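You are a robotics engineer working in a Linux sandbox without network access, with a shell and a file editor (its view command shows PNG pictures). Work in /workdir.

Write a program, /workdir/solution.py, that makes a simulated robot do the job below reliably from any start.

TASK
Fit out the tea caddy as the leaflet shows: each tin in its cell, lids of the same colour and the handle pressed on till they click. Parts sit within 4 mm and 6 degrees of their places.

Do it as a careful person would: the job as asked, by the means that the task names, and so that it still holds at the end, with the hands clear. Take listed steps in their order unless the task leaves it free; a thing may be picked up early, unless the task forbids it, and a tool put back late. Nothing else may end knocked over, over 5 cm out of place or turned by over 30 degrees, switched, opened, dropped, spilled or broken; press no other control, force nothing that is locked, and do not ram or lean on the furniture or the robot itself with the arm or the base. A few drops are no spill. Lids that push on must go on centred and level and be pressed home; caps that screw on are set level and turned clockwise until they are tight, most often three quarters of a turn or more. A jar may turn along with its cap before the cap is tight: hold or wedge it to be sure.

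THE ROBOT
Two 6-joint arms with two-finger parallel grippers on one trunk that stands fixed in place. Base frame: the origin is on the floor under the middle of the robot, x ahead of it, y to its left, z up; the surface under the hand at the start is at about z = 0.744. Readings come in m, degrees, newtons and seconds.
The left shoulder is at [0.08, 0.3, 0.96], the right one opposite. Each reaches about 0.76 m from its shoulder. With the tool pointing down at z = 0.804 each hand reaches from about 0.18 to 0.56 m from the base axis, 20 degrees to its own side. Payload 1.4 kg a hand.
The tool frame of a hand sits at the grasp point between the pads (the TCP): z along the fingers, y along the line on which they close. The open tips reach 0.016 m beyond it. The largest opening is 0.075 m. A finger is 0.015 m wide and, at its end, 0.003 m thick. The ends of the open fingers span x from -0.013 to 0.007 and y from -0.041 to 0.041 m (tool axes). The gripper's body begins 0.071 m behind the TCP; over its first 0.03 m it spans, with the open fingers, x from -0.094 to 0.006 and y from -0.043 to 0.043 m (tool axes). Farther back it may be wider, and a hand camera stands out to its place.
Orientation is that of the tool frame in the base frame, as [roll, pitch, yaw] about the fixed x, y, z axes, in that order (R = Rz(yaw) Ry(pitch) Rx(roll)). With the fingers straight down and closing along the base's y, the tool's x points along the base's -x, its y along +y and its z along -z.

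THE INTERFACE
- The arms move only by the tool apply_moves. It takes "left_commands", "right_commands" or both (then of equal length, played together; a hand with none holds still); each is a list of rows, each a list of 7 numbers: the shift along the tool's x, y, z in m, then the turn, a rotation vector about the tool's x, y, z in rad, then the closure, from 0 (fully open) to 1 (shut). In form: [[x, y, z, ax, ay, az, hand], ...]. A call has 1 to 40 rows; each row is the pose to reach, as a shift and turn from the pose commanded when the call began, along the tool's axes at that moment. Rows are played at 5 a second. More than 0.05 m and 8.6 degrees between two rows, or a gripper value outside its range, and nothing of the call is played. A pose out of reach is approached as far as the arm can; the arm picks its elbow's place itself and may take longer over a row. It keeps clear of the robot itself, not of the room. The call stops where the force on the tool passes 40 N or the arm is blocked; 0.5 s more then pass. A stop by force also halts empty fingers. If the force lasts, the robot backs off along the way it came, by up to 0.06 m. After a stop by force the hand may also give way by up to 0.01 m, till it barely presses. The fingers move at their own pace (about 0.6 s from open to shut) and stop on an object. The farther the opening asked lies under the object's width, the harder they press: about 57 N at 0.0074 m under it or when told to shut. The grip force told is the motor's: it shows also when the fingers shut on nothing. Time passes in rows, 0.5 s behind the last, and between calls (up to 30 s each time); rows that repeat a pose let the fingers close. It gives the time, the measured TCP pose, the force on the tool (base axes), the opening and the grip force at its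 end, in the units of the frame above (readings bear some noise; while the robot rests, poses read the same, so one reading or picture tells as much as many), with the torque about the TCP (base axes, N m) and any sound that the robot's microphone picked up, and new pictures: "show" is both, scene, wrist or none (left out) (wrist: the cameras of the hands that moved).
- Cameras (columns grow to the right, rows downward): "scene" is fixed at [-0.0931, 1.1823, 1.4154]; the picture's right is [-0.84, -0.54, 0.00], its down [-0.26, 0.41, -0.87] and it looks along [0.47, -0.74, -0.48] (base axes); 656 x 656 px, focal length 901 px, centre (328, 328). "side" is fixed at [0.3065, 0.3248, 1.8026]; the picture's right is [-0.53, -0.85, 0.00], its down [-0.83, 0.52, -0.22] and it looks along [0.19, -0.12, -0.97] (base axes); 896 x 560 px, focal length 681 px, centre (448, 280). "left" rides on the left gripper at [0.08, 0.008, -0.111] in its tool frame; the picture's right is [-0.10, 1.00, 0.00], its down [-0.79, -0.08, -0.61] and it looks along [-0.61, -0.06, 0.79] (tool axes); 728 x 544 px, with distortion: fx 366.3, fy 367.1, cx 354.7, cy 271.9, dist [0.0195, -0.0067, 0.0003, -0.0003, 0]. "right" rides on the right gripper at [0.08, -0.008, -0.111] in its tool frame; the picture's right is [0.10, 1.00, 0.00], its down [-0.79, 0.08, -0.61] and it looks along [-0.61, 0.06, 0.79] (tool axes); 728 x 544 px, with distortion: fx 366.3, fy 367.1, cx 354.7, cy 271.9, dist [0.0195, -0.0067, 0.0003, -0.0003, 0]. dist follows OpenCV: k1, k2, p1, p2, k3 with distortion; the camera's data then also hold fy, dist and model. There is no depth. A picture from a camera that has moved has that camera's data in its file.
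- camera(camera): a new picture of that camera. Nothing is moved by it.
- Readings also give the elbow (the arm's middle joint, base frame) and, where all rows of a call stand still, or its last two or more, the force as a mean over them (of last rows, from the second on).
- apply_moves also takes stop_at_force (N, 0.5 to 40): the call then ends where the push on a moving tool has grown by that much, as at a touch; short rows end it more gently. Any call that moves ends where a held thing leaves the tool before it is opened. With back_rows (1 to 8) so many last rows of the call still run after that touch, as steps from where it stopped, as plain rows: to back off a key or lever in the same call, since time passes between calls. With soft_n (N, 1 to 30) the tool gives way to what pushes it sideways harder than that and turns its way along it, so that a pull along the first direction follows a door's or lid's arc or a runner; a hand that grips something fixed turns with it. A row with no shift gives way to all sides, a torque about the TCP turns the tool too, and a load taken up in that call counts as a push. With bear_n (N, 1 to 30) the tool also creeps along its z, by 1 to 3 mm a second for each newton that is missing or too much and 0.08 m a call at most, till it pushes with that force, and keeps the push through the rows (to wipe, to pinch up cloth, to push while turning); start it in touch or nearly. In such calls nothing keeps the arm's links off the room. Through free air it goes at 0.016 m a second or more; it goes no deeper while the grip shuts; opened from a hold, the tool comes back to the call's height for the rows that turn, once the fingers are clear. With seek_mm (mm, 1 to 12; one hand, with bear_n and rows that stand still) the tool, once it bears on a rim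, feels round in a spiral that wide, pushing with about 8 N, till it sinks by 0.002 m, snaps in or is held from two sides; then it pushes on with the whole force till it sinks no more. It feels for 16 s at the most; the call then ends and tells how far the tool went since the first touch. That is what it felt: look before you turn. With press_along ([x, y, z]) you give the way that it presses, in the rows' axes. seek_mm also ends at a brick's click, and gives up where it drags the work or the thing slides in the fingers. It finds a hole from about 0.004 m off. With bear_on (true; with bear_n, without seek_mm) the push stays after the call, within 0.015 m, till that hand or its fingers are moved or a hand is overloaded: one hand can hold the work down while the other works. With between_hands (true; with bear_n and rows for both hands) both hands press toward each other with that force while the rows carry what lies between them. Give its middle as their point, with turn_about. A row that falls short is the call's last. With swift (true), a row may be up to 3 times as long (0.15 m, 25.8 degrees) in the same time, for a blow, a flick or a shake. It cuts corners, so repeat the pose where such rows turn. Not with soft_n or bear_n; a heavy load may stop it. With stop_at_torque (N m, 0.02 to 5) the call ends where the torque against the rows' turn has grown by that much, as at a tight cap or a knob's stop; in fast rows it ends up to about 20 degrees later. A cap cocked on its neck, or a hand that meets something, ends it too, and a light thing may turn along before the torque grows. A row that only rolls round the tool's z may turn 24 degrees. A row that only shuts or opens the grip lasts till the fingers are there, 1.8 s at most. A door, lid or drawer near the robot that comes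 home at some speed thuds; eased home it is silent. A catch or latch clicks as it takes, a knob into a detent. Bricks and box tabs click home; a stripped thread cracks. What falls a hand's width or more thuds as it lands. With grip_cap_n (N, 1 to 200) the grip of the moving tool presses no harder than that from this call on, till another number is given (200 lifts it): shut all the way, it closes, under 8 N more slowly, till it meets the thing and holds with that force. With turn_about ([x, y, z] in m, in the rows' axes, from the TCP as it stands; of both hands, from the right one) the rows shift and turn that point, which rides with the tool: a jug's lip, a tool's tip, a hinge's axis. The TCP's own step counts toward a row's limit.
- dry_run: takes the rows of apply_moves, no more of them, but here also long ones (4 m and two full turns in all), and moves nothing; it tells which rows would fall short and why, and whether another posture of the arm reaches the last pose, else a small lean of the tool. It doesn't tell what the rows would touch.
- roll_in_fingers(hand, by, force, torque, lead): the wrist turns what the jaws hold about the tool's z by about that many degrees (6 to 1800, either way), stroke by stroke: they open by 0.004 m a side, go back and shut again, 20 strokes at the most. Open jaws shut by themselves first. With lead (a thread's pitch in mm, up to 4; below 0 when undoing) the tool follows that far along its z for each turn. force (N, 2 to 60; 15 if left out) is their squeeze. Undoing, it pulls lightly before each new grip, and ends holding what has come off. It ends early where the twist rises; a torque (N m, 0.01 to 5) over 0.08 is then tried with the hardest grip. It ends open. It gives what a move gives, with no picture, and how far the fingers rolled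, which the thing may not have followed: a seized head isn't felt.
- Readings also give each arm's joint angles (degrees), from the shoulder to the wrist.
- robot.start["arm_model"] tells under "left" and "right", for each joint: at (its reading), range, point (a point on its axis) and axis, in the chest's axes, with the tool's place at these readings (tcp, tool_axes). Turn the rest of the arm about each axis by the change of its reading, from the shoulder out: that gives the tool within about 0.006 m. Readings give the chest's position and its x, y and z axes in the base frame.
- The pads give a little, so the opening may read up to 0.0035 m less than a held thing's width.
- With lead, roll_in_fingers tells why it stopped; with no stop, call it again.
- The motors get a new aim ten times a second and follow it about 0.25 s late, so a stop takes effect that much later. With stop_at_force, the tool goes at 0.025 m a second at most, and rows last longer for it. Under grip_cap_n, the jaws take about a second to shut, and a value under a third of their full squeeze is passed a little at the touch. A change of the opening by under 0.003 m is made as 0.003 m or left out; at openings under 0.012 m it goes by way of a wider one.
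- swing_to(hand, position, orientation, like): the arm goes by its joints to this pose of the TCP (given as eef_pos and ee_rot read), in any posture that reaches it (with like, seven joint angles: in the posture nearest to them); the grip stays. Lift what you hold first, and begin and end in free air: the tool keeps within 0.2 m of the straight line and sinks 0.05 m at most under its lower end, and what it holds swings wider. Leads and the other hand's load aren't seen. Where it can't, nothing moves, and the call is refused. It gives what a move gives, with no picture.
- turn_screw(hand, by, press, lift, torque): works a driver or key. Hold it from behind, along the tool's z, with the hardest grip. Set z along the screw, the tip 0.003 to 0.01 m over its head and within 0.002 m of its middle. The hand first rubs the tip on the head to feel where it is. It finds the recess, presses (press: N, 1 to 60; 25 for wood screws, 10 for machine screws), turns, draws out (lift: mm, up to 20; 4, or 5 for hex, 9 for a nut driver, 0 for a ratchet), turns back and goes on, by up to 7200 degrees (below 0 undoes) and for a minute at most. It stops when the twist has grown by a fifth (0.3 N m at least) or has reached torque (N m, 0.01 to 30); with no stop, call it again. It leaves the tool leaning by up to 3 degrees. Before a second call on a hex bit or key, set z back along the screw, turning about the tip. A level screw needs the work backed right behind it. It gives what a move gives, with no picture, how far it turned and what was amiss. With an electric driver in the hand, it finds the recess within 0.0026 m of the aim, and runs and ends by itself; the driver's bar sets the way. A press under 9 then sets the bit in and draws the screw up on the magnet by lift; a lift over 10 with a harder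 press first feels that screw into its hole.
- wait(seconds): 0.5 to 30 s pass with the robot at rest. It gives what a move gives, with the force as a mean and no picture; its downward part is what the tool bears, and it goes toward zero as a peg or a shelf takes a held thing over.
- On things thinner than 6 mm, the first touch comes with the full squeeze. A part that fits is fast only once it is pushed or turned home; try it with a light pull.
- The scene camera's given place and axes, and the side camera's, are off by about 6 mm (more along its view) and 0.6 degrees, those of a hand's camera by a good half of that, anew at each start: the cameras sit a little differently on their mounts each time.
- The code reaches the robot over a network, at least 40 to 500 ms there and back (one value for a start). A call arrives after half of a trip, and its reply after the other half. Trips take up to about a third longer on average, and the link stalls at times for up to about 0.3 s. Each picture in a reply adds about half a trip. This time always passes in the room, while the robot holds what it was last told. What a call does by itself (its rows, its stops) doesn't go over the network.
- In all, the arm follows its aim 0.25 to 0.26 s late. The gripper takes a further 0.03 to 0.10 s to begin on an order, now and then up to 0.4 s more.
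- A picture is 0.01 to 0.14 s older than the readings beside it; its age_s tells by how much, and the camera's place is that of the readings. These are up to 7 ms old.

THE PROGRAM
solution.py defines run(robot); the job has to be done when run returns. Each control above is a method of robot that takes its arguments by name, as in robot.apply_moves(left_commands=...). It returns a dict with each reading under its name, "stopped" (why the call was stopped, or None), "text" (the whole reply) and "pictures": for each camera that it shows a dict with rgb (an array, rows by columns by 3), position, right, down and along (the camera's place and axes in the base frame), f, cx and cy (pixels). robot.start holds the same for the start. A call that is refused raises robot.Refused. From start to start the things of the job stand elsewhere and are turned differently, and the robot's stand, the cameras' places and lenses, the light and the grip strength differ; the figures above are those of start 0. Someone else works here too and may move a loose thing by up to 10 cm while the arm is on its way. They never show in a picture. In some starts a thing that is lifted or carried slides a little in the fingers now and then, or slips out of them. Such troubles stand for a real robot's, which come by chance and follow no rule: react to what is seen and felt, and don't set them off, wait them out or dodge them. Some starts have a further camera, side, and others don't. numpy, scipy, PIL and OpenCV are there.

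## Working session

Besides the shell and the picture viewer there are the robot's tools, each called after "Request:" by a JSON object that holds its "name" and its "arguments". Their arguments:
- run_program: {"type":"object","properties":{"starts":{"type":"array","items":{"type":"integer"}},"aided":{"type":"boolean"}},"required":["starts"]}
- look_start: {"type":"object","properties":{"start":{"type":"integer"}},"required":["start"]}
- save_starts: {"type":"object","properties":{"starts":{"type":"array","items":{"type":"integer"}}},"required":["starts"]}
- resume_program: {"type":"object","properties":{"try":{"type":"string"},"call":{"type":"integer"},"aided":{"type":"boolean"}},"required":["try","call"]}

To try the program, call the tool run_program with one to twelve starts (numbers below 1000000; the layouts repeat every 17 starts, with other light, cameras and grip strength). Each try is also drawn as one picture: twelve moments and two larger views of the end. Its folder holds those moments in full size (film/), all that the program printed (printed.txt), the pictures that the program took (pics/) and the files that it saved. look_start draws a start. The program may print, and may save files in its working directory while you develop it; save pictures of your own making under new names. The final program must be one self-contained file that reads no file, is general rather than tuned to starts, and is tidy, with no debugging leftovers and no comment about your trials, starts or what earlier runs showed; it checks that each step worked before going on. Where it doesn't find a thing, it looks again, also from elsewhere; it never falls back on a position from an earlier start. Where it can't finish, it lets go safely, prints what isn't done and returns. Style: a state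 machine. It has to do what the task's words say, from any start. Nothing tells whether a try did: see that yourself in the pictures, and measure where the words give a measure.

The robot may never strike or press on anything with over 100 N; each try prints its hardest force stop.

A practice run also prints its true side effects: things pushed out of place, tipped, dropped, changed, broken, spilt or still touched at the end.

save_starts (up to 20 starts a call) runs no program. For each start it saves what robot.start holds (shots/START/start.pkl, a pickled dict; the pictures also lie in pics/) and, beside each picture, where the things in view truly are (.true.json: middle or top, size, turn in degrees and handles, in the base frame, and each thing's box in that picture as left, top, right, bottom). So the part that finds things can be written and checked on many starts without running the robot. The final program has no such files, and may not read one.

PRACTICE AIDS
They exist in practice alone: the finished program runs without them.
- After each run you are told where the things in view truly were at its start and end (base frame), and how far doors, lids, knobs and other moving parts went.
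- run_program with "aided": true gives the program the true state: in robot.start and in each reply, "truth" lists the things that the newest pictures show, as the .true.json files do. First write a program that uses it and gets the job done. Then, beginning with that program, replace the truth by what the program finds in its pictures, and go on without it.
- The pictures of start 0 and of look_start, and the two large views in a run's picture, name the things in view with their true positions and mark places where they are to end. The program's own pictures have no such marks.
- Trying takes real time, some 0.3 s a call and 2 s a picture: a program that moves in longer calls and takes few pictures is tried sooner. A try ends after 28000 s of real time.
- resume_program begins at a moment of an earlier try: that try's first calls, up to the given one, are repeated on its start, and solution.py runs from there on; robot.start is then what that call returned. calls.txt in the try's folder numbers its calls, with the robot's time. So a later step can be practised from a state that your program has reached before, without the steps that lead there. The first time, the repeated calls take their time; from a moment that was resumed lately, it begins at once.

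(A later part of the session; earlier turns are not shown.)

```bash
cd /workdir && cat src/h_strategy.py
```

```text
# ---------------------------------------------------------------- choosing the next move

@dataclass
class Handling:
    """How a kind of thing is taken. The fingers close along the y of each of its sites, unless they only press."""
    width: float
    opening: float
    parting: float
    tilts: range
    offsets: tuple
    heights: tuple
    spins: int
    lift: float
    sites: tuple = (np.eye(4),)
    rolls: tuple = (0,)
    dodge: tuple = (0, 0)
    squeeze: float = 0.0
    slides: bool = False
    press: float = 0.0

    @cached_property
    def choices(self):
        return grid(range(len(self.sites)), self.tilts, self.offsets, self.heights, self.rolls).T

    @cached_property
    def turns(self):
        return turn("z", np.arange(self.spins) * 2 * np.pi / self.spins)

    @cached_property
    def grips(self):
        """The tool's poses on the thing, by turn and choice."""
        site, tilt, offset, height, roll = self.choices
        tools = slanted(tilt * DEG) @ turn("z", roll * DEG) @ shift(*-PAD_POINT)
        ends = np.vstack([FINGER_END + (0, side * (self.opening / 2 + 3), 0) for side in SIDES])
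        tools = shift(offset, 0, height - carry(tools, ends)[..., 2].min(1)) @ tools
        return self.turns[:, None] @ np.array(self.sites)[site.astype(int)] @ tools

    @cached_property
    def takes(self):
        """The grips as they are made: in the rack, the hand shifts and leans away from what stands behind."""
        return shift(y=-self.dodge[0]) @ turn("x", self.dodge[1] * DEG) @ self.grips

    @cached_property
    def costs(self):
        _, tilt, offset, height, _ = self.choices
        return (tilt / 40) ** 2 + np.abs(offset) / 28 + (height - min(self.heights)) / 15


ACROSS = turn("z", 90 * DEG)
WALLS = tuple(turn("z", k * 90 * DEG) @ shift(y=middle) for k, middle in enumerate((60.7, 95.7) * 2))
HANDLING = {
    DIVIDERS[0]: Handling(5, 24, 13, range(-30, 51, 5), (-60, -48, -12, 0, 12, 48, 60), (22,), 2, 52, dodge=(3.5, 6)),
    **dict.fromkeys(DIVIDERS[1:], Handling(5, 22, 13, range(-30, 51, 5), (-34, -27, -20, 20, 27, 34), (23,), 2, 52,
                                           dodge=(0, 3))),
    **dict.fromkeys(TINS, Handling(50, 72, 55, range(-16, 69, 6), (0,), (46, 52), 36, 54, squeeze=46)),
    **dict.fromkeys(LIDS, Handling(51, 72, 56, range(-16, 55, 5), (0,), (3,), 36, 28)),
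    "handle": Handling(18, 40, 36, range(-30, 51, 5), (-30, -15, 0, 15, 30), (GRIP_HEIGHT - 12,), 2, 34, dodge=(-2, 3)),
    "caddy": Handling(19, 40, 26, range(-20, 61, 10), (-30, 0, 30), (24,), 1, 35, WALLS, slides=True),
    "rack": Handling(0, 70, 70, range(-5, 56, 5), (0,), (RACK_TOP + 2,), 1, 35, (shift(y=-62) @ ACROSS,),
                     slides=True, press=10)}
HOOKING = Handling(0, 70, 70, range(10, 61, 5), (-4, 0, 4, 8), (30, 33), 1, 35, (shift(y=-66) @ ACROSS,), slides=True)
RIGHTING = replace(HANDLING[TINS[0]], opening=68, tilts=range(-130, 131, 10), heights=(30, 40))
NIPPING = replace(HANDLING[TINS[0]], tilts=range(50, 73, 2), offsets=(-8, -4, 0), heights=(49, 52, 55), lift=24, squeeze=43)
DRAGGING = Handling(0, 14, 14, range(58, 79, 5), (-15, -10, -5, 0), (LID_HEIGHT + 2,), 36, 25, rolls=(-90, 90),
                    slides=True, press=4)


@dataclass
class Seat:
    """A thing's place on its parent: how deep it goes in, with how much play, and whether it clicks."""
    parent: str
    pose: np.ndarray
    depth: float = 0.0
    play: float = 5.0
    clicks: bool = False


@dataclass
class Move:
    """The grip is the tool's pose on the thing as it is taken, the hold its pose over the seat."""
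    name: str
    hand: str
    handling: Handling
    grip: np.ndarray
    hold: np.ndarray
    seat: Seat
    cost: float


LID_SEAT, HANDLE_SEAT = 61.5, 23.5
STEPS = (*zip(DIVIDERS), TINS[:3], TINS[3:], LIDS, ("handle",))
PARKING_COST, SLIDING_COST, AWKWARD_COST = 3.0, 3.0, 9.0


def leaflet(front):
    """Each part's seat; front is 1 if the caddy's label faces its -y, else -1."""
    return {DIVIDERS[0]: Seat("caddy", shift(z=FLOOR), RIM - FLOOR, 0.6),
            **{name: Seat("caddy", shift(side * PITCH / 2, 0, FLOOR) @ ACROSS, RIM - FLOOR, 0.6)
               for name, side in zip(DIVIDERS[1:], SIDES)},
            **{tin: Seat("caddy", shift(*front * cell, FLOOR), RIM - FLOOR, 2.0) for tin, cell in zip(TINS, CELLS.values())},
            **{lid: Seat(tin, shift(z=LID_SEAT), TIN_HEIGHT - LID_SEAT, 1.4, True) for lid, tin in zip(LIDS, TINS)},
            "handle": Seat("caddy", shift(z=HANDLE_SEAT), RIM - HANDLE_SEAT, 0.7, True)}


def stretch(hand, points):
    """A cost for working far from the shoulder or very near it."""
    distance = norm(points[..., :2] - SHOULDER[hand][:2], axis=-1)
    return (np.maximum(distance - 470, 0) / 130) ** 3 + (np.maximum(300 - distance, 0) / 40) ** 2


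def outline(name):
    shape = SHAPES[name]
    return Shape.sample(wires(box(*zip(shape.low[:2], shape.high[:2]), 0)))[:, :3]


def feet(name, poses):
    """Points near the table along the middle of a thing in these poses."""
    length, width = SHAPES[name].high[:2]
    return carry(poses, grid(np.linspace(-1, 1, 5) * (length - width), [0], [5]))


def footprint_gap(name, poses, points):
    """How far the points are, seen from above, from a box-shaped thing in each of these poses."""
    shape, local = SHAPES[name], carry(inv(poses), points)
    return norm(np.maximum(np.maximum(shape.low - local, local - shape.high), 0)[..., :2], axis=-1)


class Strategy:
    """Picks the next move. Where a part is out of reach, it or the rack or the caddy is first brought nearer."""

    def __init__(self, planner):
        self.planner, self.world, self.ground = planner, planner.world, planner.ground
        self.seats, self.todo = leaflet(1), []
        self.goals, self.arranged = {}, False

    def handling(self, name):
        if name in TINS and lean(self.world.pose(name)) > 45 * DEG:
            return RIGHTING
        if name in RACKED and name in self.loose():
            return replace(HANDLING[name], dodge=(0, 0))
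        return HOOKING if name == "rack" and DIVIDERS[-1] in self.world.riders(name) else HANDLING[name]

    def loose(self):
        return [name for name in self.world.riders("table") if name in self.seats]

    def in_caddy(self, name):
        seat = self.seats[name]
        return seat.pose if seat.parent == "caddy" else self.in_caddy(seat.parent) @ seat.pose

    def next_move(self, todo):
        self.todo = todo
        move = None if self.arranged else self.rearranging()
        self.arranged = not move
        return move or self.fitting() or self.rearranging(urgency=10)

    def fitting(self):
        """The move for a part of the leaflet's next step, far seats first, or one that prepares it."""
        step = [name for name in next(step for step in STEPS if self.todo[0] in step) if name in self.todo]
        step.sort(key=lambda name: -(self.world.pose("caddy") @ self.in_caddy(name))[0, 3])
        for name in step:
            move = self.best_move(name, [(self.seats[name], 0)])
            if move:
                awkward = [name] if move.cost > AWKWARD_COST and name in self.loose() else []
                return next(filter(None, map(self.fetching, awkward + self.walled_in(move))), move)
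        for name in step:
            move = self.unblocking(name, [(self.seats[name], 0)]) or (name in self.loose() and self.fetching(name))
            if move:
                return move
        return None

    def best_move(self, name, seats, handling=None, ignoring=()):
        """The cheapest way to take a thing to one of the seats, each of which comes with a cost."""
        world, handling, moves = self.world, handling or self.handling(name), []
        start, carried = world.pose(name), (name, *world.riders(name), *ignoring)
        dodged = set(world.riders("rack")) - {name} if name in world.riders("rack") else ()
        for hand in HANDS:
            taking = self.planner.pose_costs(hand, start @ handling.takes, handling.opening, handling.lift, (*dodged, *ignoring))
            usable = np.isfinite(taking).any(0)
            taking, takes, grips = (taking + handling.costs)[:, usable], handling.takes[:, usable], handling.grips[:, usable]
            for seat, extra in seats:
                if taking.min(initial=np.inf) + extra >= min([move.cost for move in moves], default=np.inf):
                    break
                goal = world.pose(seat.parent) @ seat.pose
                giving = self.planner.pose_costs(hand, goal @ grips, handling.parting, handling.lift, carried)
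                if seat.depth:
                    giving += unsteadiness(world.joints_for(hand, goal @ grips), seat.play)
                if handling.slides:
                    halfway = start @ to_pose(to_vector(inv(start) @ goal) / 2) @ grips
                    costs = taking + np.maximum(giving, self.planner.pose_costs(hand, halfway, handling.parting, 0, carried))
                else:
                    costs = taking + giving.min(0)
                spin, choice = np.unravel_index(costs.argmin(), costs.shape)
                if np.isfinite(costs.min()):
                    turned = seat.pose @ handling.turns[0 if handling.slides else giving[:, choice].argmin()]
                    moves.append(Move(name, hand, handling, takes[spin, choice], grips[spin * handling.slides, choice],
                                      replace(seat, pose=turned), costs.min() + extra))
        return min(moves, key=lambda move: move.cost, default=None)

    def redirected(self, move, seats):
        """The move to the first of the seats that the hand can bring its load to as it holds it."""
        handling, grip = move.handling, inv(self.world.bodies[move.name].pose)
        for seat in seats:
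            costs = self.planner.pose_costs(move.hand, self.world.pose(seat.parent) @ seat.pose @ handling.turns @ grip,
                                            handling.parting, handling.lift, (move.name,))
            if np.isfinite(costs.min()):
                return replace(move, seat=replace(seat, pose=seat.pose @ handling.turns[costs.argmin()]))
        return None

    def unblocking(self, name, seats, handling=None):
        """A move that clears away something which keeps the hand from taking a thing to one of the seats."""
        world = self.world
        others = [other for other in self.loose() if other != name]
        if name in self.loose() and not self.goals:
            others += ["rack", *world.riders("rack"), "caddy"]
        move = self.best_move(name, seats, handling, others)
        if move is None:
            return None
        for other in others[::-1]:
            rest = [each for each in others if each != other]
            easier = self.swept(move, other)[0] > 3 and move or self.best_move(name, seats, handling, rest)
            move, others = (easier, rest) if easier else (move, others)
        for other in others:
            points = self.swept(move, other)[1]
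            aside = self.best_move(other, self.spots(other, keep_off=points)) if other in (*TINS, *LIDS, "handle") \
                else self.rearranging(points)
            if aside:
                return aside
        return None

    def swept(self, move, other):
        """How near the arm comes to another thing at both ends of a move, and the points that it passes."""
        ends = np.array([self.world.pose(move.name) @ move.grip, self.world.pose(move.seat.parent) @ move.seat.pose @ move.hold])
        joints = np.vstack(self.planner.descent(move.hand, ends, move.handling.lift))
        gaps, points = hand_clearance(self.world, move.hand, joints, move.handling.opening, set(SHAPES) - {other})
        return gaps.min(), points[:2].reshape(-1, 3)

    def moving(self, name, seats, handling=None):
        return self.best_move(name, seats, handling) or self.unblocking(name, seats, handling)

    def walled_in(self, move):
        """The far things that no hand could get at any more after this move."""
        trial = self.world.copy()
        trial.put(move.name, move.seat.parent, move.seat.pose, spread())

        def within_reach(world, name):
            movable = {*self.loose(), "rack", *world.riders("rack")} - {name, move.name}
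            return any(np.isfinite(Planner(world, self.ground).pose_costs(
                hand, world.pose(name) @ handling.grips, handling.opening, handling.lift, movable)).any()
                for handling, hand in product((HANDLING[name], NIPPING if name in TINS else DRAGGING), HANDS))

        return [name for name in self.loose() if name != move.name
                and min(stretch(hand, self.world.pose(name)[:3, 3]) for hand in HANDS) > 1
                and not within_reach(trial, name) and within_reach(self.world, name)]

    def fetching(self, name):
        """A move that brings a thing nearer; a toppled tin is stood up, or laid down so that it can be."""
        if self.handling(name) is RIGHTING:
            spots, beds = self.spots(name), []
            for (spot, cost), hand in product(spots, HANDS):
                way = (SHOULDER[hand] - spot.pose[:3, 3])[:2]
                bed = shift(*spot.pose[:3, 3]) @ turn("z", np.arctan2(way[1], way[0])) @ shift(-15) @ TOPPLED
                beds += [(Seat("table", bed), cost)] * bool(norm(way) < 400)
            return self.moving(name, spots) or self.moving(name, beds)
        spots = self.spots(name, nearer=True)
        move = self.moving(name, spots)
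        if name in RACKED or move and move.cost < AWKWARD_COST:
            return move
        if name in LIDS:
            return self.moving(name, self.spots(name, nearer=True, dragged=True), DRAGGING) or move
        return self.moving(name, spots, NIPPING) or move

    def spots(self, name, nearer=False, dragged=False, keep_off=()):
        """Free places on the table for a tin, a lid or the handle, the best first."""
        world, here, table = self.world, self.world.pose(name), self.world.pose("table")
        poses = table @ shift(*self.ground.cells.T) @ turn("z", heading(here))
        poses = poses[self.ground.room(feet(name, poses)).min(1) > 34]
        places, points = np.vstack([here[:3, 3], poses[:, :3, 3]]), feet(name, poses)
        if dragged:
            points += np.linspace(0, 0.8, 5)[:, None] * (feet(name, here) - points)
        cell = (self.goals.get("caddy", world.pose("caddy")) @ self.in_caddy(name))[:3, 3]
        at_present, *onward = np.min([stretch(hand, places) + stretch(hand, cell) for hand in HANDS], 0)
        gaps = world.clearance(points, [other for other in world.riders("table") if other != name], 80).ravel()
        for thing, goal in self.goals.items():
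            gaps = np.minimum(gaps, self.sweep_gap(thing, goal, points.reshape(-1, 3)) - 8)
        if len(keep_off):
            gaps = np.minimum(gaps, KDTree(keep_off[:, :2]).query(points[..., :2])[0].ravel() - 25)
        gaps, ways = gaps.reshape(-1, 5).min(1), norm(places[1:] - places[0], axis=1)
        costs = onward + ways / 300 + 3 * np.exp((38 - gaps) / 8)
        costs[(gaps < 38) | (nearer & (onward > at_present - 0.2)) | (dragged & (ways > 130))] = np.inf
        spots = []
        while len(spots) < 20 and np.isfinite(costs.min(initial=np.inf)):
            best = poses[costs.argmin()]
            spots.append((Seat("table", inv(table) @ best, play=SHAPES[name].high[1] / 6), costs.min()))
            costs[norm(places[1:] - best[:3, 3], axis=1) < 35] = np.inf
        return spots

    def sweep_gap(self, name, goals, points):
        start = self.world.pose(name)
        motion = to_vector(inv(start) @ goals)
        return np.min([footprint_gap(name, start @ to_pose(share * motion), points) for share in (0.25, 0.5, 0.75, 1)], 0)

    def in_the_way(self, name, goals, other):
        """Whether a slide to each goal would come too near a loose thing."""
        points = feet(other, self.world.pose(other))
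        margin = np.minimum(footprint_gap(name, self.world.pose(name), points) - 2, 33)
        return (self.sweep_gap(name, goals, points) < margin).any(-1)

    def rearranging(self, keep_off=np.zeros((0, 3)), urgency=1):
        """The next move towards the best of the arrangements that can be begun."""
        move = None
        for goals in islice(self.arrangements(keep_off, urgency), 8):
            seats = {name: [(Seat("table", inv(self.world.pose("table")) @ goal), 0)] for name, goal in goals.items()}
            if all(self.best_move(name, seats[name], ignoring=(*self.loose(), *goals)) for name in goals):
                self.goals, name = goals, next(iter(goals))
                clearing = [other for other in self.loose() if self.in_the_way(name, goals[name], other)]
                move = next(filter(None, (self.moving(each, seats.get(each) or self.spots(each))
                                          for each in clearing or [name])), None)
            if move:
                break
        self.goals = {}
        return move

    def restoring(self, name, home):
        """The slide that takes a thing back to where it stood, unless it is still near there."""
        way = (self.world.bodies[name].pose - home)[:3, 3]
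        seats = [(Seat("table", shift(*short * unit(way)) @ home), short / 10) for short in range(0, 31, 10)]
        return self.best_move(name, seats) if norm(way) > 40 else None

    def reach_costs(self, name, poses, holder=None):
        """For each pose of a thing, the cost of the postures for each hand and each grip that its holder leaves room for."""
        handling, costs, cramped = self.handling(name), [], False
        grips, opening = (handling.takes, handling.opening) if holder == "rack" else (handling.grips, handling.parting)
        if holder:
            points, margins = finger_probes(opening)
            points = carry((self.world.bodies[name].pose if holder == "rack" else self.in_caddy(name)) @ grips, points)
            cramped = (np.minimum(SHAPES[holder].distance(points), points[..., 2]) < margins + 0.5).any(-1)
        for hand in HANDS:
            low, high = (self.world.joints_for(hand, shift(z=z) @ poses[:, None, None] @ grips) for z in (0, handling.lift))
            cost = np.where(cramped, np.inf, np.maximum(posture_cost(low), posture_cost(high)))
            if holder == "caddy":
                cost += unsteadiness(low, self.seats[name].play)
            costs.append(cost.min(1) + handling.costs / 2)
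        return np.hstack(costs)

    def slides(self, name, poses):
        """Of these poses, the present one and those to which a thing can be slid, with their costs."""
        start = self.world.pose(name)
        rims = carry(poses, outline(name))
        costs = SLIDING_COST + norm(rims - carry(start, outline(name)), axis=-1).mean(1) / 100
        costs += 0.3 * (self.ground.room(rims) == 0).sum(1)
        useful = (costs < 12) & ~alike(poses, start, 10, 5)
        poses, costs = poses[useful], costs[useful]
        costs += (self.reach_costs(name, poses) + self.reach_costs(name, start[None])).min(1)
        return np.vstack([start[None], poses[np.isfinite(costs)]]), np.r_[0, costs[np.isfinite(costs)]]

    def arrangements(self, keep_off, urgency):
        """Places for the caddy and the rack that are off the low points and save work in all, the best first.

        The work for the next part counts as many times as the urgency says.
        """
        caddy, rack = self.world.pose("caddy"), self.world.pose("rack")
        x, y, yaw = grid(range(-220, 41, 20), range(-160, 161, 20), (-24, -12, 0, 12, 24)).T
        caddies, rack_rim = shift(x, y) @ caddy @ turn("z", yaw * DEG), carry(rack, outline("rack"))
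        margin = min(footprint_gap("caddy", caddy, rack_rim).min() - 1, 12)
        caddies, caddy_costs = self.slides("caddy", caddies[self.sweep_gap("caddy", caddies, rack_rim).min(1) > margin])
        racks, rack_costs = self.slides("rack", rack @ shift(y=-np.arange(20, 300, 10)))
        low = keep_off[keep_off[:, 2] < caddy[2, 3] + RIM + 4]
        caddy_costs[(footprint_gap("caddy", caddies, low) < 10).any(1)] = np.inf
        rack_costs[(footprint_gap("rack", racks, low) < 10).any(1)] = np.inf
        gaps = footprint_gap("caddy", caddies[:, None], carry(racks, outline("rack"))).min(-1)
        costs = np.where(np.minimum.accumulate(gaps, 1) > margin, caddy_costs[:, None] + rack_costs, np.inf)
        for name in self.todo:
            seats, weight = caddies @ self.in_caddy(name), urgency if name == self.todo[0] else 1
            if name in self.world.riders("rack"):
                taking = self.reach_costs(name, racks @ self.world.bodies[name].pose, "rack")
                costs += weight * np.minimum((self.reach_costs(name, seats, "caddy")[:, None] + taking).min(-1), 40)
            elif name in self.loose():
                giving = np.array([stretch(hand, seats[:, None, :3, 3]) for hand in HANDS])
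                taking = np.array([stretch(hand, self.world.pose(name)[None, None, :3, 3]) for hand in HANDS])
                parked = giving.min(0) + PARKING_COST
                blocked = self.in_the_way("caddy", caddies, name)[:, None] | self.in_the_way("rack", racks, name)
                costs += weight * np.where(blocked, parked, np.minimum((giving + taking).min(0) - taking.min(), parked))
        while costs.min() < costs[0, 0]:
            best = np.unravel_index(costs.argmin(), costs.shape)
            yield {name: poses[k] for name, poses, k in zip(("caddy", "rack"), (caddies, racks), best) if k}
            if best[0]:
                costs[1:][norm(caddies[1:, :3, 3] - caddies[best[0], :3, 3], axis=1) < 30] = np.inf
            else:
                costs[0, best[1]:] = np.inf
```

```bash
cd /workdir && cat src/j_job.py
```

```text
# ---------------------------------------------------------------- the job

SURVEY = ((0, 0, 220, 40, 0, -5, 0), (32, 42, 260, 50, -15, 8, 8), (-10, 10, 300, 40, 25, 15, -10),
          (-42, -32, 260, 50, 15, 8, -8))
SEARCH_PLACES = ((700, 0), (700, 300), (700, -300), (550, 600), (450, 0), (400, 300), (400, -300), (500, -600))
SEARCH_AREA = drum((50, 15), (150, 15))
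PECKS = np.array([(0, 0), (0, 0), (0, 1), (0, -1), (1.5, 0.5), (-1.5, -0.5), (1.2, -1.3), (-1.2, 1.3), (0.6, 2), (-0.6, -2)])
HOVER, ENTERED, STRIDE = 4.5, 3.2, 12.0
NUDGES = ((3, 0.6), (6, 1.6))
PRESSES = (6, 13, 19, 25, 31)
WIGGLE = np.array([(1, 0), (0, 1), (-1, 0), (0, -1)] * 2 + [(0, 0)])
NARROW = 8.0
MOST_TRIES, MOST_SETBACKS, MOST_MOVES = 3, 20, 70


class State(Enum):
    """Each state's value names the method of Job that does its work and returns the next state."""
    SURVEY = "survey"
    CHOOSE = "choose"
    SEARCH = "search"
    REACH = "reach"
    GRIP = "grip"
    SLIDE = "slide"
    LIFT = "lift"
    CARRY = "carry"
    ENTER = "enter"
    LOWER = "lower"
    PRESS = "press"
    RELEASE = "release"
    CHECK = "check"
    RECOVER = "recover"
    RETRY = "retry"
    RETRIEVE = "retrieve"
    FINISH = "finish"
    DONE = "done"


class Job:
    def __init__(self, robot):
        self.robot, self.arms = robot, Arms(robot)
        self.world, self.ground = self.arms.world, Ground()
        self.lookout, self.planner = Lookout(self.world), Planner(self.world, self.ground)
        self.strategy = Strategy(self.planner)
        self.todo, self.given_up = [name for step in STEPS for name in step], []
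        self.lenses, self.watching = {}, []
        self.move = self.origin = self.clear_height = self.rack_home = self.front = None
        self.moves = self.setbacks = self.tries = 0

    def run(self):
        state = State.SURVEY
        while state is not State.DONE:
            try:
                state = getattr(self, state.value)()
            except (Setback, self.robot.Refused) as trouble:
                print(f"{state.name}: {trouble}")
                self.setbacks += 1
                state = State.DONE if state is State.FINISH else State.RECOVER
        left = self.given_up + self.todo
        print("Not done: " + ", ".join(left) if left else "The caddy is fitted out.")

    # ---- looking

    def study(self, pictures, wanted=(), mapping=False):
        seen = set()
        for picture in pictures:
            seen.update(self.lookout.study(picture, set(wanted) - seen))
            self.lenses[picture.hand] = picture
            if mapping:
                self.ground.study(self.world, picture)
        for picture, hand in product(pictures, HANDS):
            seen.update(self.lookout.confirm(picture, self.world.riders(hand))[0])
        self.lookout.sightings.update({name: self.lookout.sightings[name] or 1 for name in seen})
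        return seen

    def look(self, *hands, show="wrist", **options):
        return self.study(self.arms.pictures(hands, show), **options)

    def aim_camera(self, hand, points, axis, postures=()):
        """Brings an empty hand to where its camera sees the points, clear of these postures of the other arm."""
        view = self.planner.viewpoint(hand, self.lenses[hand], points, axis, [*postures, self.arms.joints(OTHER[hand])])
        if view is not None:
            self.arms.set_opening(hand, NARROW)
            with suppress(Setback):
                self.travel(hand, view)

    def look_at(self, points, wanted, axis=(0, 0, 1)):
        hand = min((hand for hand in HANDS if not self.planner.load(hand)),
                   key=lambda hand: norm(points.mean(0) - SHOULDER[hand]))
        if not self.planner.load(OTHER[hand]):
            self.rest(OTHER[hand])
        self.aim_camera(hand, points, axis)
        return self.look(hand, OTHER[hand], show="both", wanted=wanted)

    def watch_from_aside(self):
        """Lets the free hand's camera watch the seat too, for a lean that the holding hand's own can't see."""
        hand, (length, width, _) = self.move.hand, SHAPES[self.move.name].high
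        foot = grid(np.linspace(-1.05, 1.05, 9) * length, (-width - 5.5, width + 5.5), (1, 25))
        postures = [self.world.joints_for(hand, self.over_seat(height)) for height in (self.move.handling.lift, 0)]
        self.aim_camera(OTHER[hand], carry(self.seat_pose() @ shift(z=self.move.seat.depth), foot),
                        self.seat_pose()[:3, 1], postures)
        self.watching = [OTHER[hand], hand]

    def missing(self):
        needed = ["caddy", *("rack" if name in RACKED else name for name in self.todo)]
        return [name for name in needed if not self.lookout.sightings[name]]

    def find(self, name):
        """Looks for a thing where it was last, and then all over the table."""
        places = [self.world.pose(name)[:2, 3]] * 3 if name in self.world.bodies else []
        return any(name in self.look_at(carry(self.world.pose("table") @ shift(*place), SEARCH_AREA), [name])
                   for place in (*places, *SEARCH_PLACES * 2))

    def look_before_taking(self):
        """Makes sure that the thing is still there: it shows, or else what it stands in or bears."""
        name, hand = self.move.name, self.move.hand
        holder = self.world.bodies[name].parent
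        signs = {name, holder, *self.world.riders(name)}
        seen = signs & self.look(hand, wanted=signs)
        if not seen:
            self.aim_camera(OTHER[hand], carry(self.world.pose(name), SHAPES[name].spots), (0, 0, 1))
            seen = signs & self.look(OTHER[hand], hand, show="both", wanted=signs)
            self.rest(OTHER[hand])
        if not seen and self.world.match(self.lenses[hand], name).share > 0.3:
            self.lookout.sightings[name if holder == "table" else holder] = 0
            raise Setback(f"the {name} isn't where it was")

    # ---- moving

    def travel(self, hand, goal):
        if np.abs(goal - self.arms.joints(hand)).max() > 2.5 * DEG:
            opening = max(self.arms.opening(hand), (1 - self.arms.closure[hand]) * WIDE_OPEN)
            self.arms.follow({hand: self.planner.route(hand, goal, opening)}, 0.55 if self.planner.load(hand) else 1)

    def rest(self, hand):
        self.travel(hand, REST[hand])

    def withdraw(self):
        """Takes the hand straight up from among the things."""
        if self.clear_height:
            height, self.clear_height = self.clear_height - self.world.pose(self.move.hand)[2, 3], None
            self.arms.rise(self.move.hand, height)

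    def let_go(self):
        self.arms.work_fingers(self.move.hand, max(self.arms.opening(self.move.hand), self.move.handling.parting))
        self.withdraw()

    def over_thing(self, height):
        return shift(z=height) @ self.world.pose(self.move.name) @ self.move.grip

    def over_seat(self, height, offset=(0, 0)):
        """The tool's pose that holds the thing so high over its seat."""
        return shift(z=height) @ self.seat_pose() @ shift(*offset) @ inv(self.world.bodies[self.move.name].pose)

    def seat_pose(self):
        return self.world.pose(self.move.seat.parent) @ self.move.seat.pose

    def misfit(self):
        """Where the ends of the thing's foot are, from their places in the seat."""
        shape = SHAPES[self.move.name]
        ends = np.array([(shape.low[0], 0, 0), (shape.high[0], 0, 0)]) * (not shape.rings)
        return carry(inv(self.seat_pose()) @ self.world.pose(self.move.name), ends) - ends

    def holding(self):
        hand = self.move.hand
        return self.arms.opening(hand) > self.move.handling.width / 3 and self.arms.reply[hand + "_grasp_force"] > 4

    def check_grip(self):
        if not self.holding():
            raise Setback(f"the {self.move.name} has slipped out")

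    def allow_slip(self, distance, angle):
        pads = adjoint(inv(self.world.bodies[self.move.name].pose) @ shift(*PAD_POINT))
        slip = spread(distance, 0.08 * distance, distance, 0.15 * distance, angle, 0.12 * distance)
        self.world.loosen(self.move.name, pads @ slip @ pads.T)

    def hangs_lower(self, amount):
        """An early touch tells that the thing hangs lower in the fingers than it seemed."""
        body = self.world.bodies[self.move.name]
        body.pose = body.pose @ shift(z=-min(amount, 4))
        self.allow_slip(2, 2.5)

    def allow_nudge(self, name, amount):
        """Contact may have moved this thing and whatever it stands in."""
        while name != "table":
            body = self.world.bodies[name]
            self.world.loosen(name, level(body.pose, amount ** 2 * spread(1, 1, yaw=0.4)))
            name = body.parent

    def assume_in(self, seat):
        self.world.put(self.move.name, seat.parent, seat.pose, level(seat.pose, spread(*[0.6 * seat.play] * 2) + SEATED))
        self.allow_nudge(seat.parent, 1)

    def sound(self):
        """After a touch, the heights of the thing's ends over its seat."""
        self.check_grip()
        self.allow_slip(0.3, 2.5)
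        self.allow_nudge(self.move.seat.parent, 0.7)
        self.look(*self.watching)
        return self.misfit()[:, 2]

    def bear(self, force, wiggle):
        foot = self.world.bodies[self.move.name].pose[:3, 3]
        forces = np.c_[wiggle * WIGGLE, np.full(len(WIGGLE), -force)]
        self.arms.push(self.move.hand, foot, *forces, drive=BRACED_WRIST if wiggle else 1)

    def give_up(self, name):
        """Leaves out a part and all that needs it."""
        self.given_up += [part for part in self.todo
                          if name in (part, self.strategy.seats[part].parent, "caddy", "rack", *DIVIDERS)] or [name]
        self.todo = [part for part in self.todo if part not in self.given_up]
        return State.FINISH if name == "caddy" else State.CHOOSE

    # ---- the states

    def survey(self):
        pictures = self.robot.start["pictures"]
        self.study([Picture(name, pictures[name]) for name in (*FIXED_CAMERAS, *HANDS) if name in pictures], mapping=True)
        for hand in HANDS:
            self.arms.set_opening(hand, NARROW)
        for *bearings, out, height, yaw, tilt, roll in SURVEY:
            self.arms.follow({hand: between(self.arms.joints(hand), stand_by(hand, bearing, out, height, yaw, tilt, roll))
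                              for hand, bearing in zip(HANDS, bearings)})
            self.look(*HANDS, mapping=True)
        self.ground.finish(self.world)
        return State.CHOOSE

    def choose(self):
        self.moves += 1
        if self.moves > MOST_MOVES or self.setbacks > MOST_SETBACKS:
            return State.FINISH
        votes = self.lookout.label_votes
        if not self.front and TINS[0] in self.todo[:1] and abs(votes) > 0.8:
            self.front = np.sign(votes)
            self.strategy.seats = leaflet(self.front)
        if self.missing() or not self.front and TINS[0] in self.todo[:1]:
            return State.SEARCH
        if not self.todo:
            self.move = self.rack_home is not None and self.strategy.restoring("rack", self.rack_home)
            return State.REACH if self.move else State.FINISH
        self.move = self.strategy.next_move(self.todo)
        return State.REACH if self.move else self.give_up(self.todo[0])

    def search(self):
        if self.missing():
            name = self.missing()[0]
            return State.CHOOSE if self.find(name) else self.give_up(name)
        caddy, votes = self.world.pose("caddy"), self.lookout.label_votes
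        for side in SIDES:
            self.look_at(carry(caddy, LABEL * (1, side, 1)), ["caddy"], caddy[:3, 1])
        if abs(self.lookout.label_votes) <= abs(votes):
            raise Setback("the caddy's label can't be seen")
        return State.CHOOSE

    def reach(self):
        hand, handling = self.move.hand, self.move.handling
        self.rest(OTHER[hand])
        self.arms.regain(hand)
        self.arms.set_opening(hand, handling.opening)
        for _ in range(3):
            planned = self.over_thing(handling.lift)
            self.travel(hand, self.world.joints_for(hand, planned))
            self.look_before_taking()
            if alike(planned, self.over_thing(handling.lift), 8, 4):
                return State.GRIP
            cost = self.planner.pose_costs(hand, self.over_thing(0)[None], handling.opening, handling.lift)
            if not (alike(planned, self.over_thing(handling.lift), 30, 10) and np.isfinite(cost[0])):
                break
        self.planner.failures[hand].append(shift(z=-handling.lift) @ planned)
        return State.CHOOSE

    def grip(self):
        name, hand, handling = self.move.name, self.move.hand, self.move.handling
        self.clear_height = self.over_thing(handling.lift)[2, 3]
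        self.arms.settle(hand, self.over_thing(0.6 * handling.lift), 2)
        if not handling.width:
            self.arms.go(hand, self.over_thing(-0.4 * handling.press))
            return State.SLIDE
        self.arms.go(hand, self.over_thing(0), 0.2)
        self.arms.settle(hand, self.over_thing(0), 1.5)
        self.arms.work_fingers(hand, handling.squeeze)
        if not self.holding() or self.arms.opening(hand) > handling.width + 3:
            raise Setback(f"the fingers missed the {name}")
        return State.SLIDE if handling.slides else State.LIFT

    def slide(self):
        name, hand, world = self.move.name, self.move.hand, self.world
        if name == "rack" and self.rack_home is None:
            self.rack_home = world.bodies[name].pose
        start = world.pose(name)
        grip, motion = inv(start) @ world.pose(hand), to_vector(inv(start) @ self.seat_pose())
        force = 2 * unit(rotate(start, motion[:3])) - (0, 0, self.move.handling.press)
        try:
            self.arms.push(hand, FINGER_END[0], force * (0, 0, 1))
            for share in (*np.linspace(0, 1, 2 + int(norm(motion[:3]) / 20))[1:], 1):
                tool = start @ to_pose(share * motion) @ grip
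                self.arms.go(hand, tool, 0.2, effort=(FINGER_END[0], force))
                lag = (carry(tool, FINGER_END) - carry(world.pose(hand), FINGER_END))[0]
                force += 0.1 * lag * (1, 1, 0)
                if norm(force[:2]) > 12:
                    raise Setback(f"the {name} doesn't slide")
        finally:
            moved = inv(world.pose("table")) @ world.pose(hand) @ inv(grip)
            world.put(name, "table", shift(*moved[:2, 3]) @ turn("z", heading(moved)), spread(8, 8, yaw=4))
        return State.RELEASE

    def lift(self):
        name, hand, body = self.move.name, self.move.hand, self.world.bodies[self.move.name]
        self.origin, self.tries = Seat(body.parent, body.pose), 0
        if body.parent == "rack":
            self.origin = Seat("rack", upright(body.pose), RACK_TOP - RACK_FLOOR, 0.8)
        held = inv(self.world.pose(hand)) @ self.world.pose(name)
        self.allow_nudge(body.parent, 2)
        self.world.put(name, hand, shift(held[0, 3], 0, held[2, 3]) @ turn("y", np.arctan2(held[0, 2], held[2, 2])), spread())
        self.allow_slip(2, 2.5)
        self.withdraw()
        self.check_grip()
        return State.CARRY

    def carry(self):
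        name, hand, seat, lift = self.move.name, self.move.hand, self.move.seat, self.move.handling.lift
        planned = self.over_seat(lift)
        self.rest(OTHER[hand])
        self.travel(hand, self.world.joints_for(hand, planned))
        self.check_grip()
        self.watching = [hand]
        if seat.depth and (name in RACKED or self.move.handling is RIGHTING or self.tries):
            self.watch_from_aside()
        seen = self.look(*self.watching, wanted=["caddy"] * (seat.parent != "table"))
        if seat.parent != "table" and not {"caddy", seat.parent} & seen:
            self.find("caddy")
        if alike(planned, self.over_seat(lift), 15, 8):
            return State.ENTER
        move = self.strategy.redirected(self.move, [seat])
        if not move:
            self.tries = MOST_TRIES
            raise Setback(f"the hand can't bring the {name} to its seat")
        self.move = move
        return State.CARRY

    def enter(self):
        hand, seat = self.move.hand, self.move.seat
        self.arms.clicks, self.clear_height = 0, self.over_seat(self.move.handling.lift)[2, 3]
        if not seat.depth:
            self.arms.settle(hand, self.over_seat(0), seat.play / 2.5, HOVER)
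            self.arms.dip(hand, 2 * HOVER)
            return State.RELEASE
        self.arms.settle(hand, self.over_seat(seat.depth + 10), 3)
        drift = np.zeros(2)
        for peck in PECKS if OTHER[hand] in self.watching else PECKS[:4]:
            for _ in range(4):
                if not self.arms.settle(hand, self.over_seat(seat.depth, (peck + drift) * seat.play), seat.play / 2, HOVER):
                    break
                self.check_grip()
                self.allow_slip(0.3, 0.4)
                self.look(*self.watching)
            self.arms.dip(hand, self.misfit()[:, 2].mean() - seat.depth + 7)
            heights = self.sound()
            for force, sunk in NUDGES:
                if sunk < seat.depth - heights.max() < ENTERED:
                    self.bear(force, 1.5)
                    heights = self.sound()
            if heights.max() < seat.depth - ENTERED or self.arms.clicks:
                return State.LOWER
            if heights.min() < seat.depth - ENTERED:
                drift[0] = drift[0] / 2 + 0.7 * np.sign(heights[0] - heights[1])
            if heights.min() > seat.depth + 2 * seat.play:
                self.hangs_lower(heights.min() - seat.depth)
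            self.arms.rise(hand, seat.depth + HOVER - min(heights.min(), seat.depth))
        raise Setback(f"the {self.move.name} doesn't go in")

    def lower(self):
        hand, seat = self.move.hand, self.move.seat
        height, force, home = self.misfit()[:, 2].max(), 0, 7 if seat.clicks else 2 + 2 * seat.play
        while height > home and not self.arms.clicks:
            if force:
                self.bear(force, 2)
            else:
                self.arms.go(hand, self.over_seat(max(height - STRIDE, -4)), 0.12)
            heights = self.sound()
            force = 0 if heights.max() < max(height - 3, home) else 2 + 1.5 * force
            height = heights.max()
            if force > (20 if np.ptp(heights) < 5 else 3):
                raise Setback(f"the {self.move.name} is stuck")
        return State.PRESS

    def press(self):
        if not self.move.seat.clicks:
            self.bear(4, 0.7)
            return State.RELEASE
        for force in PRESSES:
            self.bear(force, 0)
            if self.arms.clicks:
                return State.RELEASE
        raise Setback(f"the {self.move.name} doesn't click")

    def release(self):
        self.arms.relax(self.move.hand)
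        if self.planner.load(self.move.hand):
            self.check_grip()
            self.assume_in(self.move.seat)
        self.let_go()
        return State.CHECK

    def check(self):
        name, hand = self.move.name, self.move.hand
        if name not in self.look(hand, OTHER[hand], wanted=[name]) and not self.find(name):
            return self.give_up(name)
        if self.move.seat.parent not in ("table", "rack"):
            self.todo.remove(name)
        return State.CHOOSE

    def recover(self):
        if self.setbacks > MOST_SETBACKS + 2 * MOST_TRIES:
            return State.FINISH
        if not self.move:
            return State.CHOOSE
        if self.planner.load(self.move.hand):
            return State.RETRY if self.holding() else State.RETRIEVE
        self.planner.failures[self.move.hand].append(self.over_thing(0))
        self.let_go()
        return State.CHOOSE

    def retry(self):
        """Tries the seat again; after some tries, the thing is put down to be taken anew."""
        name, seats = self.move.name, [self.move.seat]
        self.planner.failures[self.move.hand].append(self.over_seat(0))
        self.tries += 1
        self.allow_slip(4, 3)
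        self.withdraw()
        if self.tries >= MOST_TRIES:
            seats = [spot for spot, _ in self.strategy.spots(name)] if SHAPES[name].rings else [self.origin]
        self.move = self.strategy.redirected(self.move, seats) or self.move
        return State.CARRY

    def retrieve(self):
        """Looks for a thing that has slipped out, beginning where it has most likely come down."""
        name, seat = self.move.name, self.move.seat
        seated = seat.depth and not seat.clicks and norm(self.misfit()[:, :2], axis=1).max() < 2 * seat.play
        place = seat if seated else self.origin if name in RACKED else Seat("table", shift(*self.world.pose(name)[:2, 3]))
        self.assume_in(place)
        self.lookout.sightings[name] = 0
        self.let_go()
        return State.CHECK if seated else State.CHOOSE if self.find(name) else self.give_up(name)

    def finish(self):
        for hand in HANDS:
            if self.planner.load(hand):
                room = hand_clearance(self.world, hand, self.arms.joints(hand), self.arms.opening(hand), load=self.move.name)[0]
                self.clear_height = self.world.pose(hand)[2, 3] + self.move.handling.lift
                self.arms.dip(hand, max(room, 1))
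                self.world.attach(self.move.name, "table")
                self.let_go()
        for hand in HANDS:
            self.rest(hand)
        self.look(*HANDS, show="both")
        return State.DONE


def run(robot):
    Job(robot).run()
```

```bash
cd /workdir && cat src/g_planner.py dev/st.py dev/ed.py dev/mk.sh dev/lg.sh
```

```text
# ---------------------------------------------------------------- postures and paths

DOWN = np.diag([-1.0, 1, -1, 1])
PAD_POINT = np.array([2.0, 0, 9])
FINGER_END = np.array([(7, 0, 15.9), (-3.9, 0, 15.9), (-16.7, 0, 2.1)])
TRUNK = Shape([box((-100, 162), 455, (795, 930))])


def slanted(tilt):
    """The tool pointing down, with its fingers swung by the tilt towards x."""
    return turn("y", -np.asarray(tilt, float)) @ DOWN


def stand_by(hand, bearing, out, height, yaw=0, tilt=0, roll=0):
    """A posture high over the table, given about the shoulder in degrees and millimetres."""
    place = shift(*SHOULDER[hand]) @ turn("z", bearing * DEG) @ shift(out, 0, height)
    return inverse(hand, place @ turn("z", yaw * DEG) @ slanted(tilt * DEG) @ turn("x", roll * DEG))


REST = {"left": stand_by("left", 25, 200, 30), "right": stand_by("right", -20, 200, 30)}


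def finger_probes(opening):
    """Points on the fingers, and the margins that they are to keep."""
    depths = np.array([15.9, 12, 8, 3, -3, -11, -20, -30, -42, -54, -68])
    back = np.interp(-depths, (-15.9, -2.1, 35, 53), (-3.9, -16.7, -50, -96))
    thick = np.interp(-depths, (-15.9, 0, 11, 54), (2.9, 5.6, 7.6, 25))
    points = np.vstack([np.c_[7 + share * (back - 7), side * (opening / 2 + layer * thick), depths]
                        for share, layer in ((0, 0), (0, 1), (0.5, 1), (1, 1), (1, 0)) for side in SIDES])
    points = np.vstack([points, grid((7, -45, -96), (-43, -20, 0, 20, 43), (-66, -84))])
    return points, 0.05 * (15.9 - points[:, 2])


def hand_clearance(world, hand, joints, opening, ignoring=(), load=None):
    """For each posture, the least room around the arm and what it holds, and the lowest points that were tried."""
    tool = world.tool_at(hand, joints)
    points, margins = finger_probes(opening)
    if load:
        outline = carry(world.bodies[load].pose, SHAPES[load].fixed_edges[::3, :3])
        points, margins = np.vstack([points, outline]), np.r_[margins, np.zeros(len(outline))]
    centres, radii = spheres(hand, joints + world.joint_error(hand, joints), ARM_SPHERES[2:])
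    points = np.concatenate([carry(tool, points), carry(world.base_error(hand), centres)], -2)
    margins = np.r_[margins, radii]
    names = [name for name in SHAPES if name in world.bodies and name not in (*ignoring, load)]
    gaps = np.minimum(world.clearance(points, names, margins + 24), points[..., 2] - world.pose("table")[2, 3])
    return (np.minimum(gaps, TRUNK.distance(points)) - margins).min(-1), points - np.outer(margins, (0, 0, 1))


def posture_cost(joints):
    """Grows as a joint nears its limit or the elbow straightens."""
    room = np.minimum(leeway(joints), (joints[..., 2] - LOWEST[2] - 5 * DEG) / 2) / DEG
    return np.where(room > 0.5, 6 * np.exp(-np.abs(room) / 3), np.inf)


def unsteadiness(joints, play):
    """A cost for fitting a part with so much play while the elbow is stretched."""
    return 0.6 / play * (np.maximum(-joints[..., 2] / DEG - 30, 0) / 11) ** 2


class Planner:
    """Finds postures and paths that keep clear of everything known."""

    def __init__(self, world, ground):
        self.world, self.ground = world, ground
        self.failures = {hand: [] for hand in HANDS}

    def load(self, hand):
        return next(iter(self.world.riders(hand)), None)

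    def crowding(self, hand, joints, opening, ignoring=(), load=None):
        """A cost for each posture that grows as the hand nears something."""
        gap, points = hand_clearance(self.world, hand, joints, opening, ignoring, load)
        clutter = (self.ground.clutter(points) + self.world.pose("table")[2, 3] - points[..., 2]).max(-1)
        return np.where(gap > 0.3, 6 * np.exp(-np.abs(gap) / 2.5), np.inf) + np.maximum(clutter, 0) / 5

    def descent(self, hand, tools, lift):
        """Postures on the way down to these poses of the tool, the last first."""
        low, middle, high = (self.world.joints_for(hand, shift(z=height) @ tools) for height in (0, lift / 2, lift))
        return low, high, middle, high - 3 * DEG * LIFT, high - 6 * DEG * LIFT

    def pose_costs(self, hand, tools, opening, lift, ignoring=()):
        """The cost of coming down to each of these poses of the tool; poses that have failed cost more."""
        postures = self.descent(hand, tools, lift)
        costs = np.maximum(posture_cost(postures[0]), posture_cost(postures[1]))
        for joints in postures:
            alive = np.isfinite(costs)
            if alive.any():
                cost = posture_cost(joints[alive]) + self.crowding(hand, joints[alive], opening, ignoring)
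                costs[alive] = np.maximum(costs[alive], cost)
        return costs + 2 * sum(alike(failure, tools, 30, 17) for failure in self.failures[hand])

    def arm_gap(self, hand, joints, other_joints):
        (own, own_radii), (other, other_radii) = (spheres(name, angles, ARM_SPHERES + HAND_SPHERES)
                                                  for name, angles in ((hand, joints), (OTHER[hand], other_joints)))
        return (norm(own[..., None, :] - other, axis=-1) - own_radii[:, None] - other_radii).min((-1, -2))

    def levelled(self, hand, path):
        """The path with the wrist turned so that a load leans no more than at its ends."""
        tools = forward(hand, path)
        up = unit(np.linspace(tools[0, 2, :3], tools[-1, 2, :3], len(path)))
        twist = np.cross(up, tools[:, 2, :3])
        pivot = shift(*inv(FLANGE)[:3, 3])
        turned = inverse(hand, tools @ pivot @ to_pose(np.c_[0 * twist, twist]) @ inv(pivot))
        return np.clip(turned, np.minimum(LOWEST, path), np.maximum(HIGHEST, path))

    def route(self, hand, goal, opening):
        """A low path to a posture that has room all the way."""
        start, load = self.world.stance[hand][0], self.load(hand)
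        best, best_cost = None, np.inf
        for height, drawn_in in product((0, 30, 60, 100, 150, 220), (False, True)):
            first, last = raised(start, max(0, height - self.lead(hand, start, goal))), \
                raised(goal, max(0, height - self.lead(hand, goal, start)))
            detour = [np.r_[end[0], REST[hand][1:4], end[4:]] for end in (first, last)] if drawn_in else []
            across = between(first, *detour, last)
            path = np.vstack([between(start, first)[:-1], self.levelled(hand, across) if load else across,
                              between(last, goal)[1:]])
            gap, points = hand_clearance(self.world, hand, path, opening, load=load)
            clutter = (self.ground.clutter(points) + self.world.pose("table")[2, 3] - points[..., 2]).max(-1)
            gap = np.minimum(gap, self.arm_gap(hand, path, self.world.stance[OTHER[hand]][0]))
            away = [norm(points[..., :2] - points[end, :, :2], axis=-1).max(1) for end in (0, -1)]
            wanted = np.minimum(16, np.minimum(gap[0] + 0.2 * away[0], gap[-1] + 0.2 * away[1]) - 2)
            cost = (height / 50 + 3 * drawn_in + 2 * max(0, (wanted - gap).max())
                    + max(0, clutter.max() - max(clutter[0], clutter[-1], -15)) / 4)
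            if cost < best_cost and gap.min() > min(0, gap[0], gap[-1]) - 2:
                best, best_cost = path, cost
            if best_cost < height / 50 + 0.5:
                break
        if best is None:
            raise Setback("no free path")
        return best

    @staticmethod
    def lead(hand, joints, other):
        """How much higher the tool is in the one posture than in the other."""
        return max(0, forward(hand, joints)[2, 3] - forward(hand, other)[2, 3])

    def viewpoint(self, hand, picture, points, axis, others):
        """A posture from which the camera sees the points about along the axis, clear of the other arm's postures."""
        world, count, middle = self.world, 30000, points.mean(0)
        bearing = np.arctan2(*(middle - SHOULDER[hand])[1::-1]) + RANDOM.uniform(-1.5, 1.5, count)
        distance = RANDOM.uniform(220, 470, count)
        aim = to_pose(np.c_[np.zeros((count, 3)), RANDOM.uniform((-0.55, 0.15, -1), (0.55, 0.6, 1), (count, 3))])
        tools = (shift(*middle) @ turn("z", bearing) @ slanted(RANDOM.uniform(0.2, 1.15, count)) @ shift(z=-distance)
                 @ aim @ shift(*-world.bodies[picture.camera].pose[:3, 3]))
        joints = world.joints_for(hand, tools)
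        good = posture_cost(joints) < 1.2
        for other in others:
            good[good] = self.arm_gap(hand, joints[good], other) > 35
        good &= np.cumsum(good) <= 400
        views = middle - carry(tools[good], [world.bodies[picture.camera].pose[:3, 3]])[:, 0]
        merits = np.minimum(np.abs(unit(views) @ axis), 0.75) - distance[good] / 1000
        order = np.argsort(-merits)
        order = order[self.crowding(hand, joints[good][order], 10) < 0.004][:50]
        trial, best, best_score = world.copy(), None, -np.inf
        for posture, merit in zip(joints[good][order], merits[order]):
            trial.stance.update({hand: (posture, 0), OTHER[hand]: (others[0], 0)})
            score = merit + 1.5 * trial.in_sight(picture, points).mean()
            if score > best_score:
                best, best_score = posture, score
        return best
"""helpers: strategy/planner from a logged world; top view drawing"""
import sys; sys.path.insert(0,'/workdir/dev')
from rv import *
def state(run,n):
    run=full(run);e=next(e for e in log(run)[n::-1] if 'world' in e);w,L=rebuild(e['world']);G=Ground()
    G.views,G.votes=pickle.load(open(f'/workdir/runs/{run}/map.pkl','rb'));w0,_=rebuild(next(e for e in log(run)[8:] if 'world' in e)['world']);G.finish(w0)
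    w.take_stance({h:(read_joints(log(run)[n]['r'],h),round(log(run)[n]['r'][h+'_width']*1e3,1)) for h in HANDS})
    P=Planner(w,G);return w,G,P,Strategy(P)
def top(w,G,z=0.9):
    im=np.full((int(700*z),int(1100*z),3),255,np.uint8);px=lambda p:np.c_[(550-p[:,1])*z,(900-p[:,0])*z].astype(np.int32)
    for c,r,h in zip(px(G.cells),G.reaches.ravel(),G.heights.ravel()):
        if r or h: cv2.circle(im,tuple(c),4,(200,200,255) if h else (225,225,225),-1)
    col=dict(green=(0,160,0),red=(0,0,220),yellow=(0,200,220),blue=(220,80,0),orange=(0,130,255),purple=(160,0,160))
    for n in SHAPES:
        if n in w.bodies:
            pts=px(carry(w.pose(n),np.vstack(SHAPES[n].solids)));cv2.drawContours(im,[cv2.convexHull(pts)],0,col.get(n.split()[0],(0,0,0)),-1 if 'tin' in n else 2)
    return im
def sub(path, a, b):
    path=path if path.startswith('/') else '/workdir/'+path
    s=open(path).read(); assert s.count(a)==1,(path,a,s.count(a)); open(path,'w').write(s.replace(a,b))
def between(path, a, b, new):
    """replace from the start of a up to the start of b"""
    path=path if path.startswith('/') else '/workdir/'+path
    s=open(path).read(); assert s.count(a)==1,(path,a,s.count(a)); i=s.index(a); j=s.index(b,i+1) if b else len(s); open(path,'w').write(s[:i]+new+s[j:])
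A,B,C,D,E,F,G,H,J=['src/%s.py'%n for n in 'a_geometry b_shapes c_picture d_world e_lookout f_arms g_planner h_strategy j_job'.split()]
#!/bin/bash
cd /workdir; cat src/[a-y]_*.py "$@" > solution.py; python -m py_compile solution.py && wc -l solution.py
#!/bin/bash
# lg.sh run from to : compact log between call numbers
awk -v a=$2 -v b=$3 '{n=substr($1,2)+0; if (n>=a && n<=b) print}' /workdir/runs/$1/log.txt | sed -E 's/^\[([0-9]+) [0-9]+\]/\1/; s/ +/ /g; s/\[ /[/g; s/ \]/]/g; s/-0\.([] ])/0\1/g; s/\.([] ])/\1/g; s/([[ -])0\./\1./g' | cut -c1-${4:-170}
```

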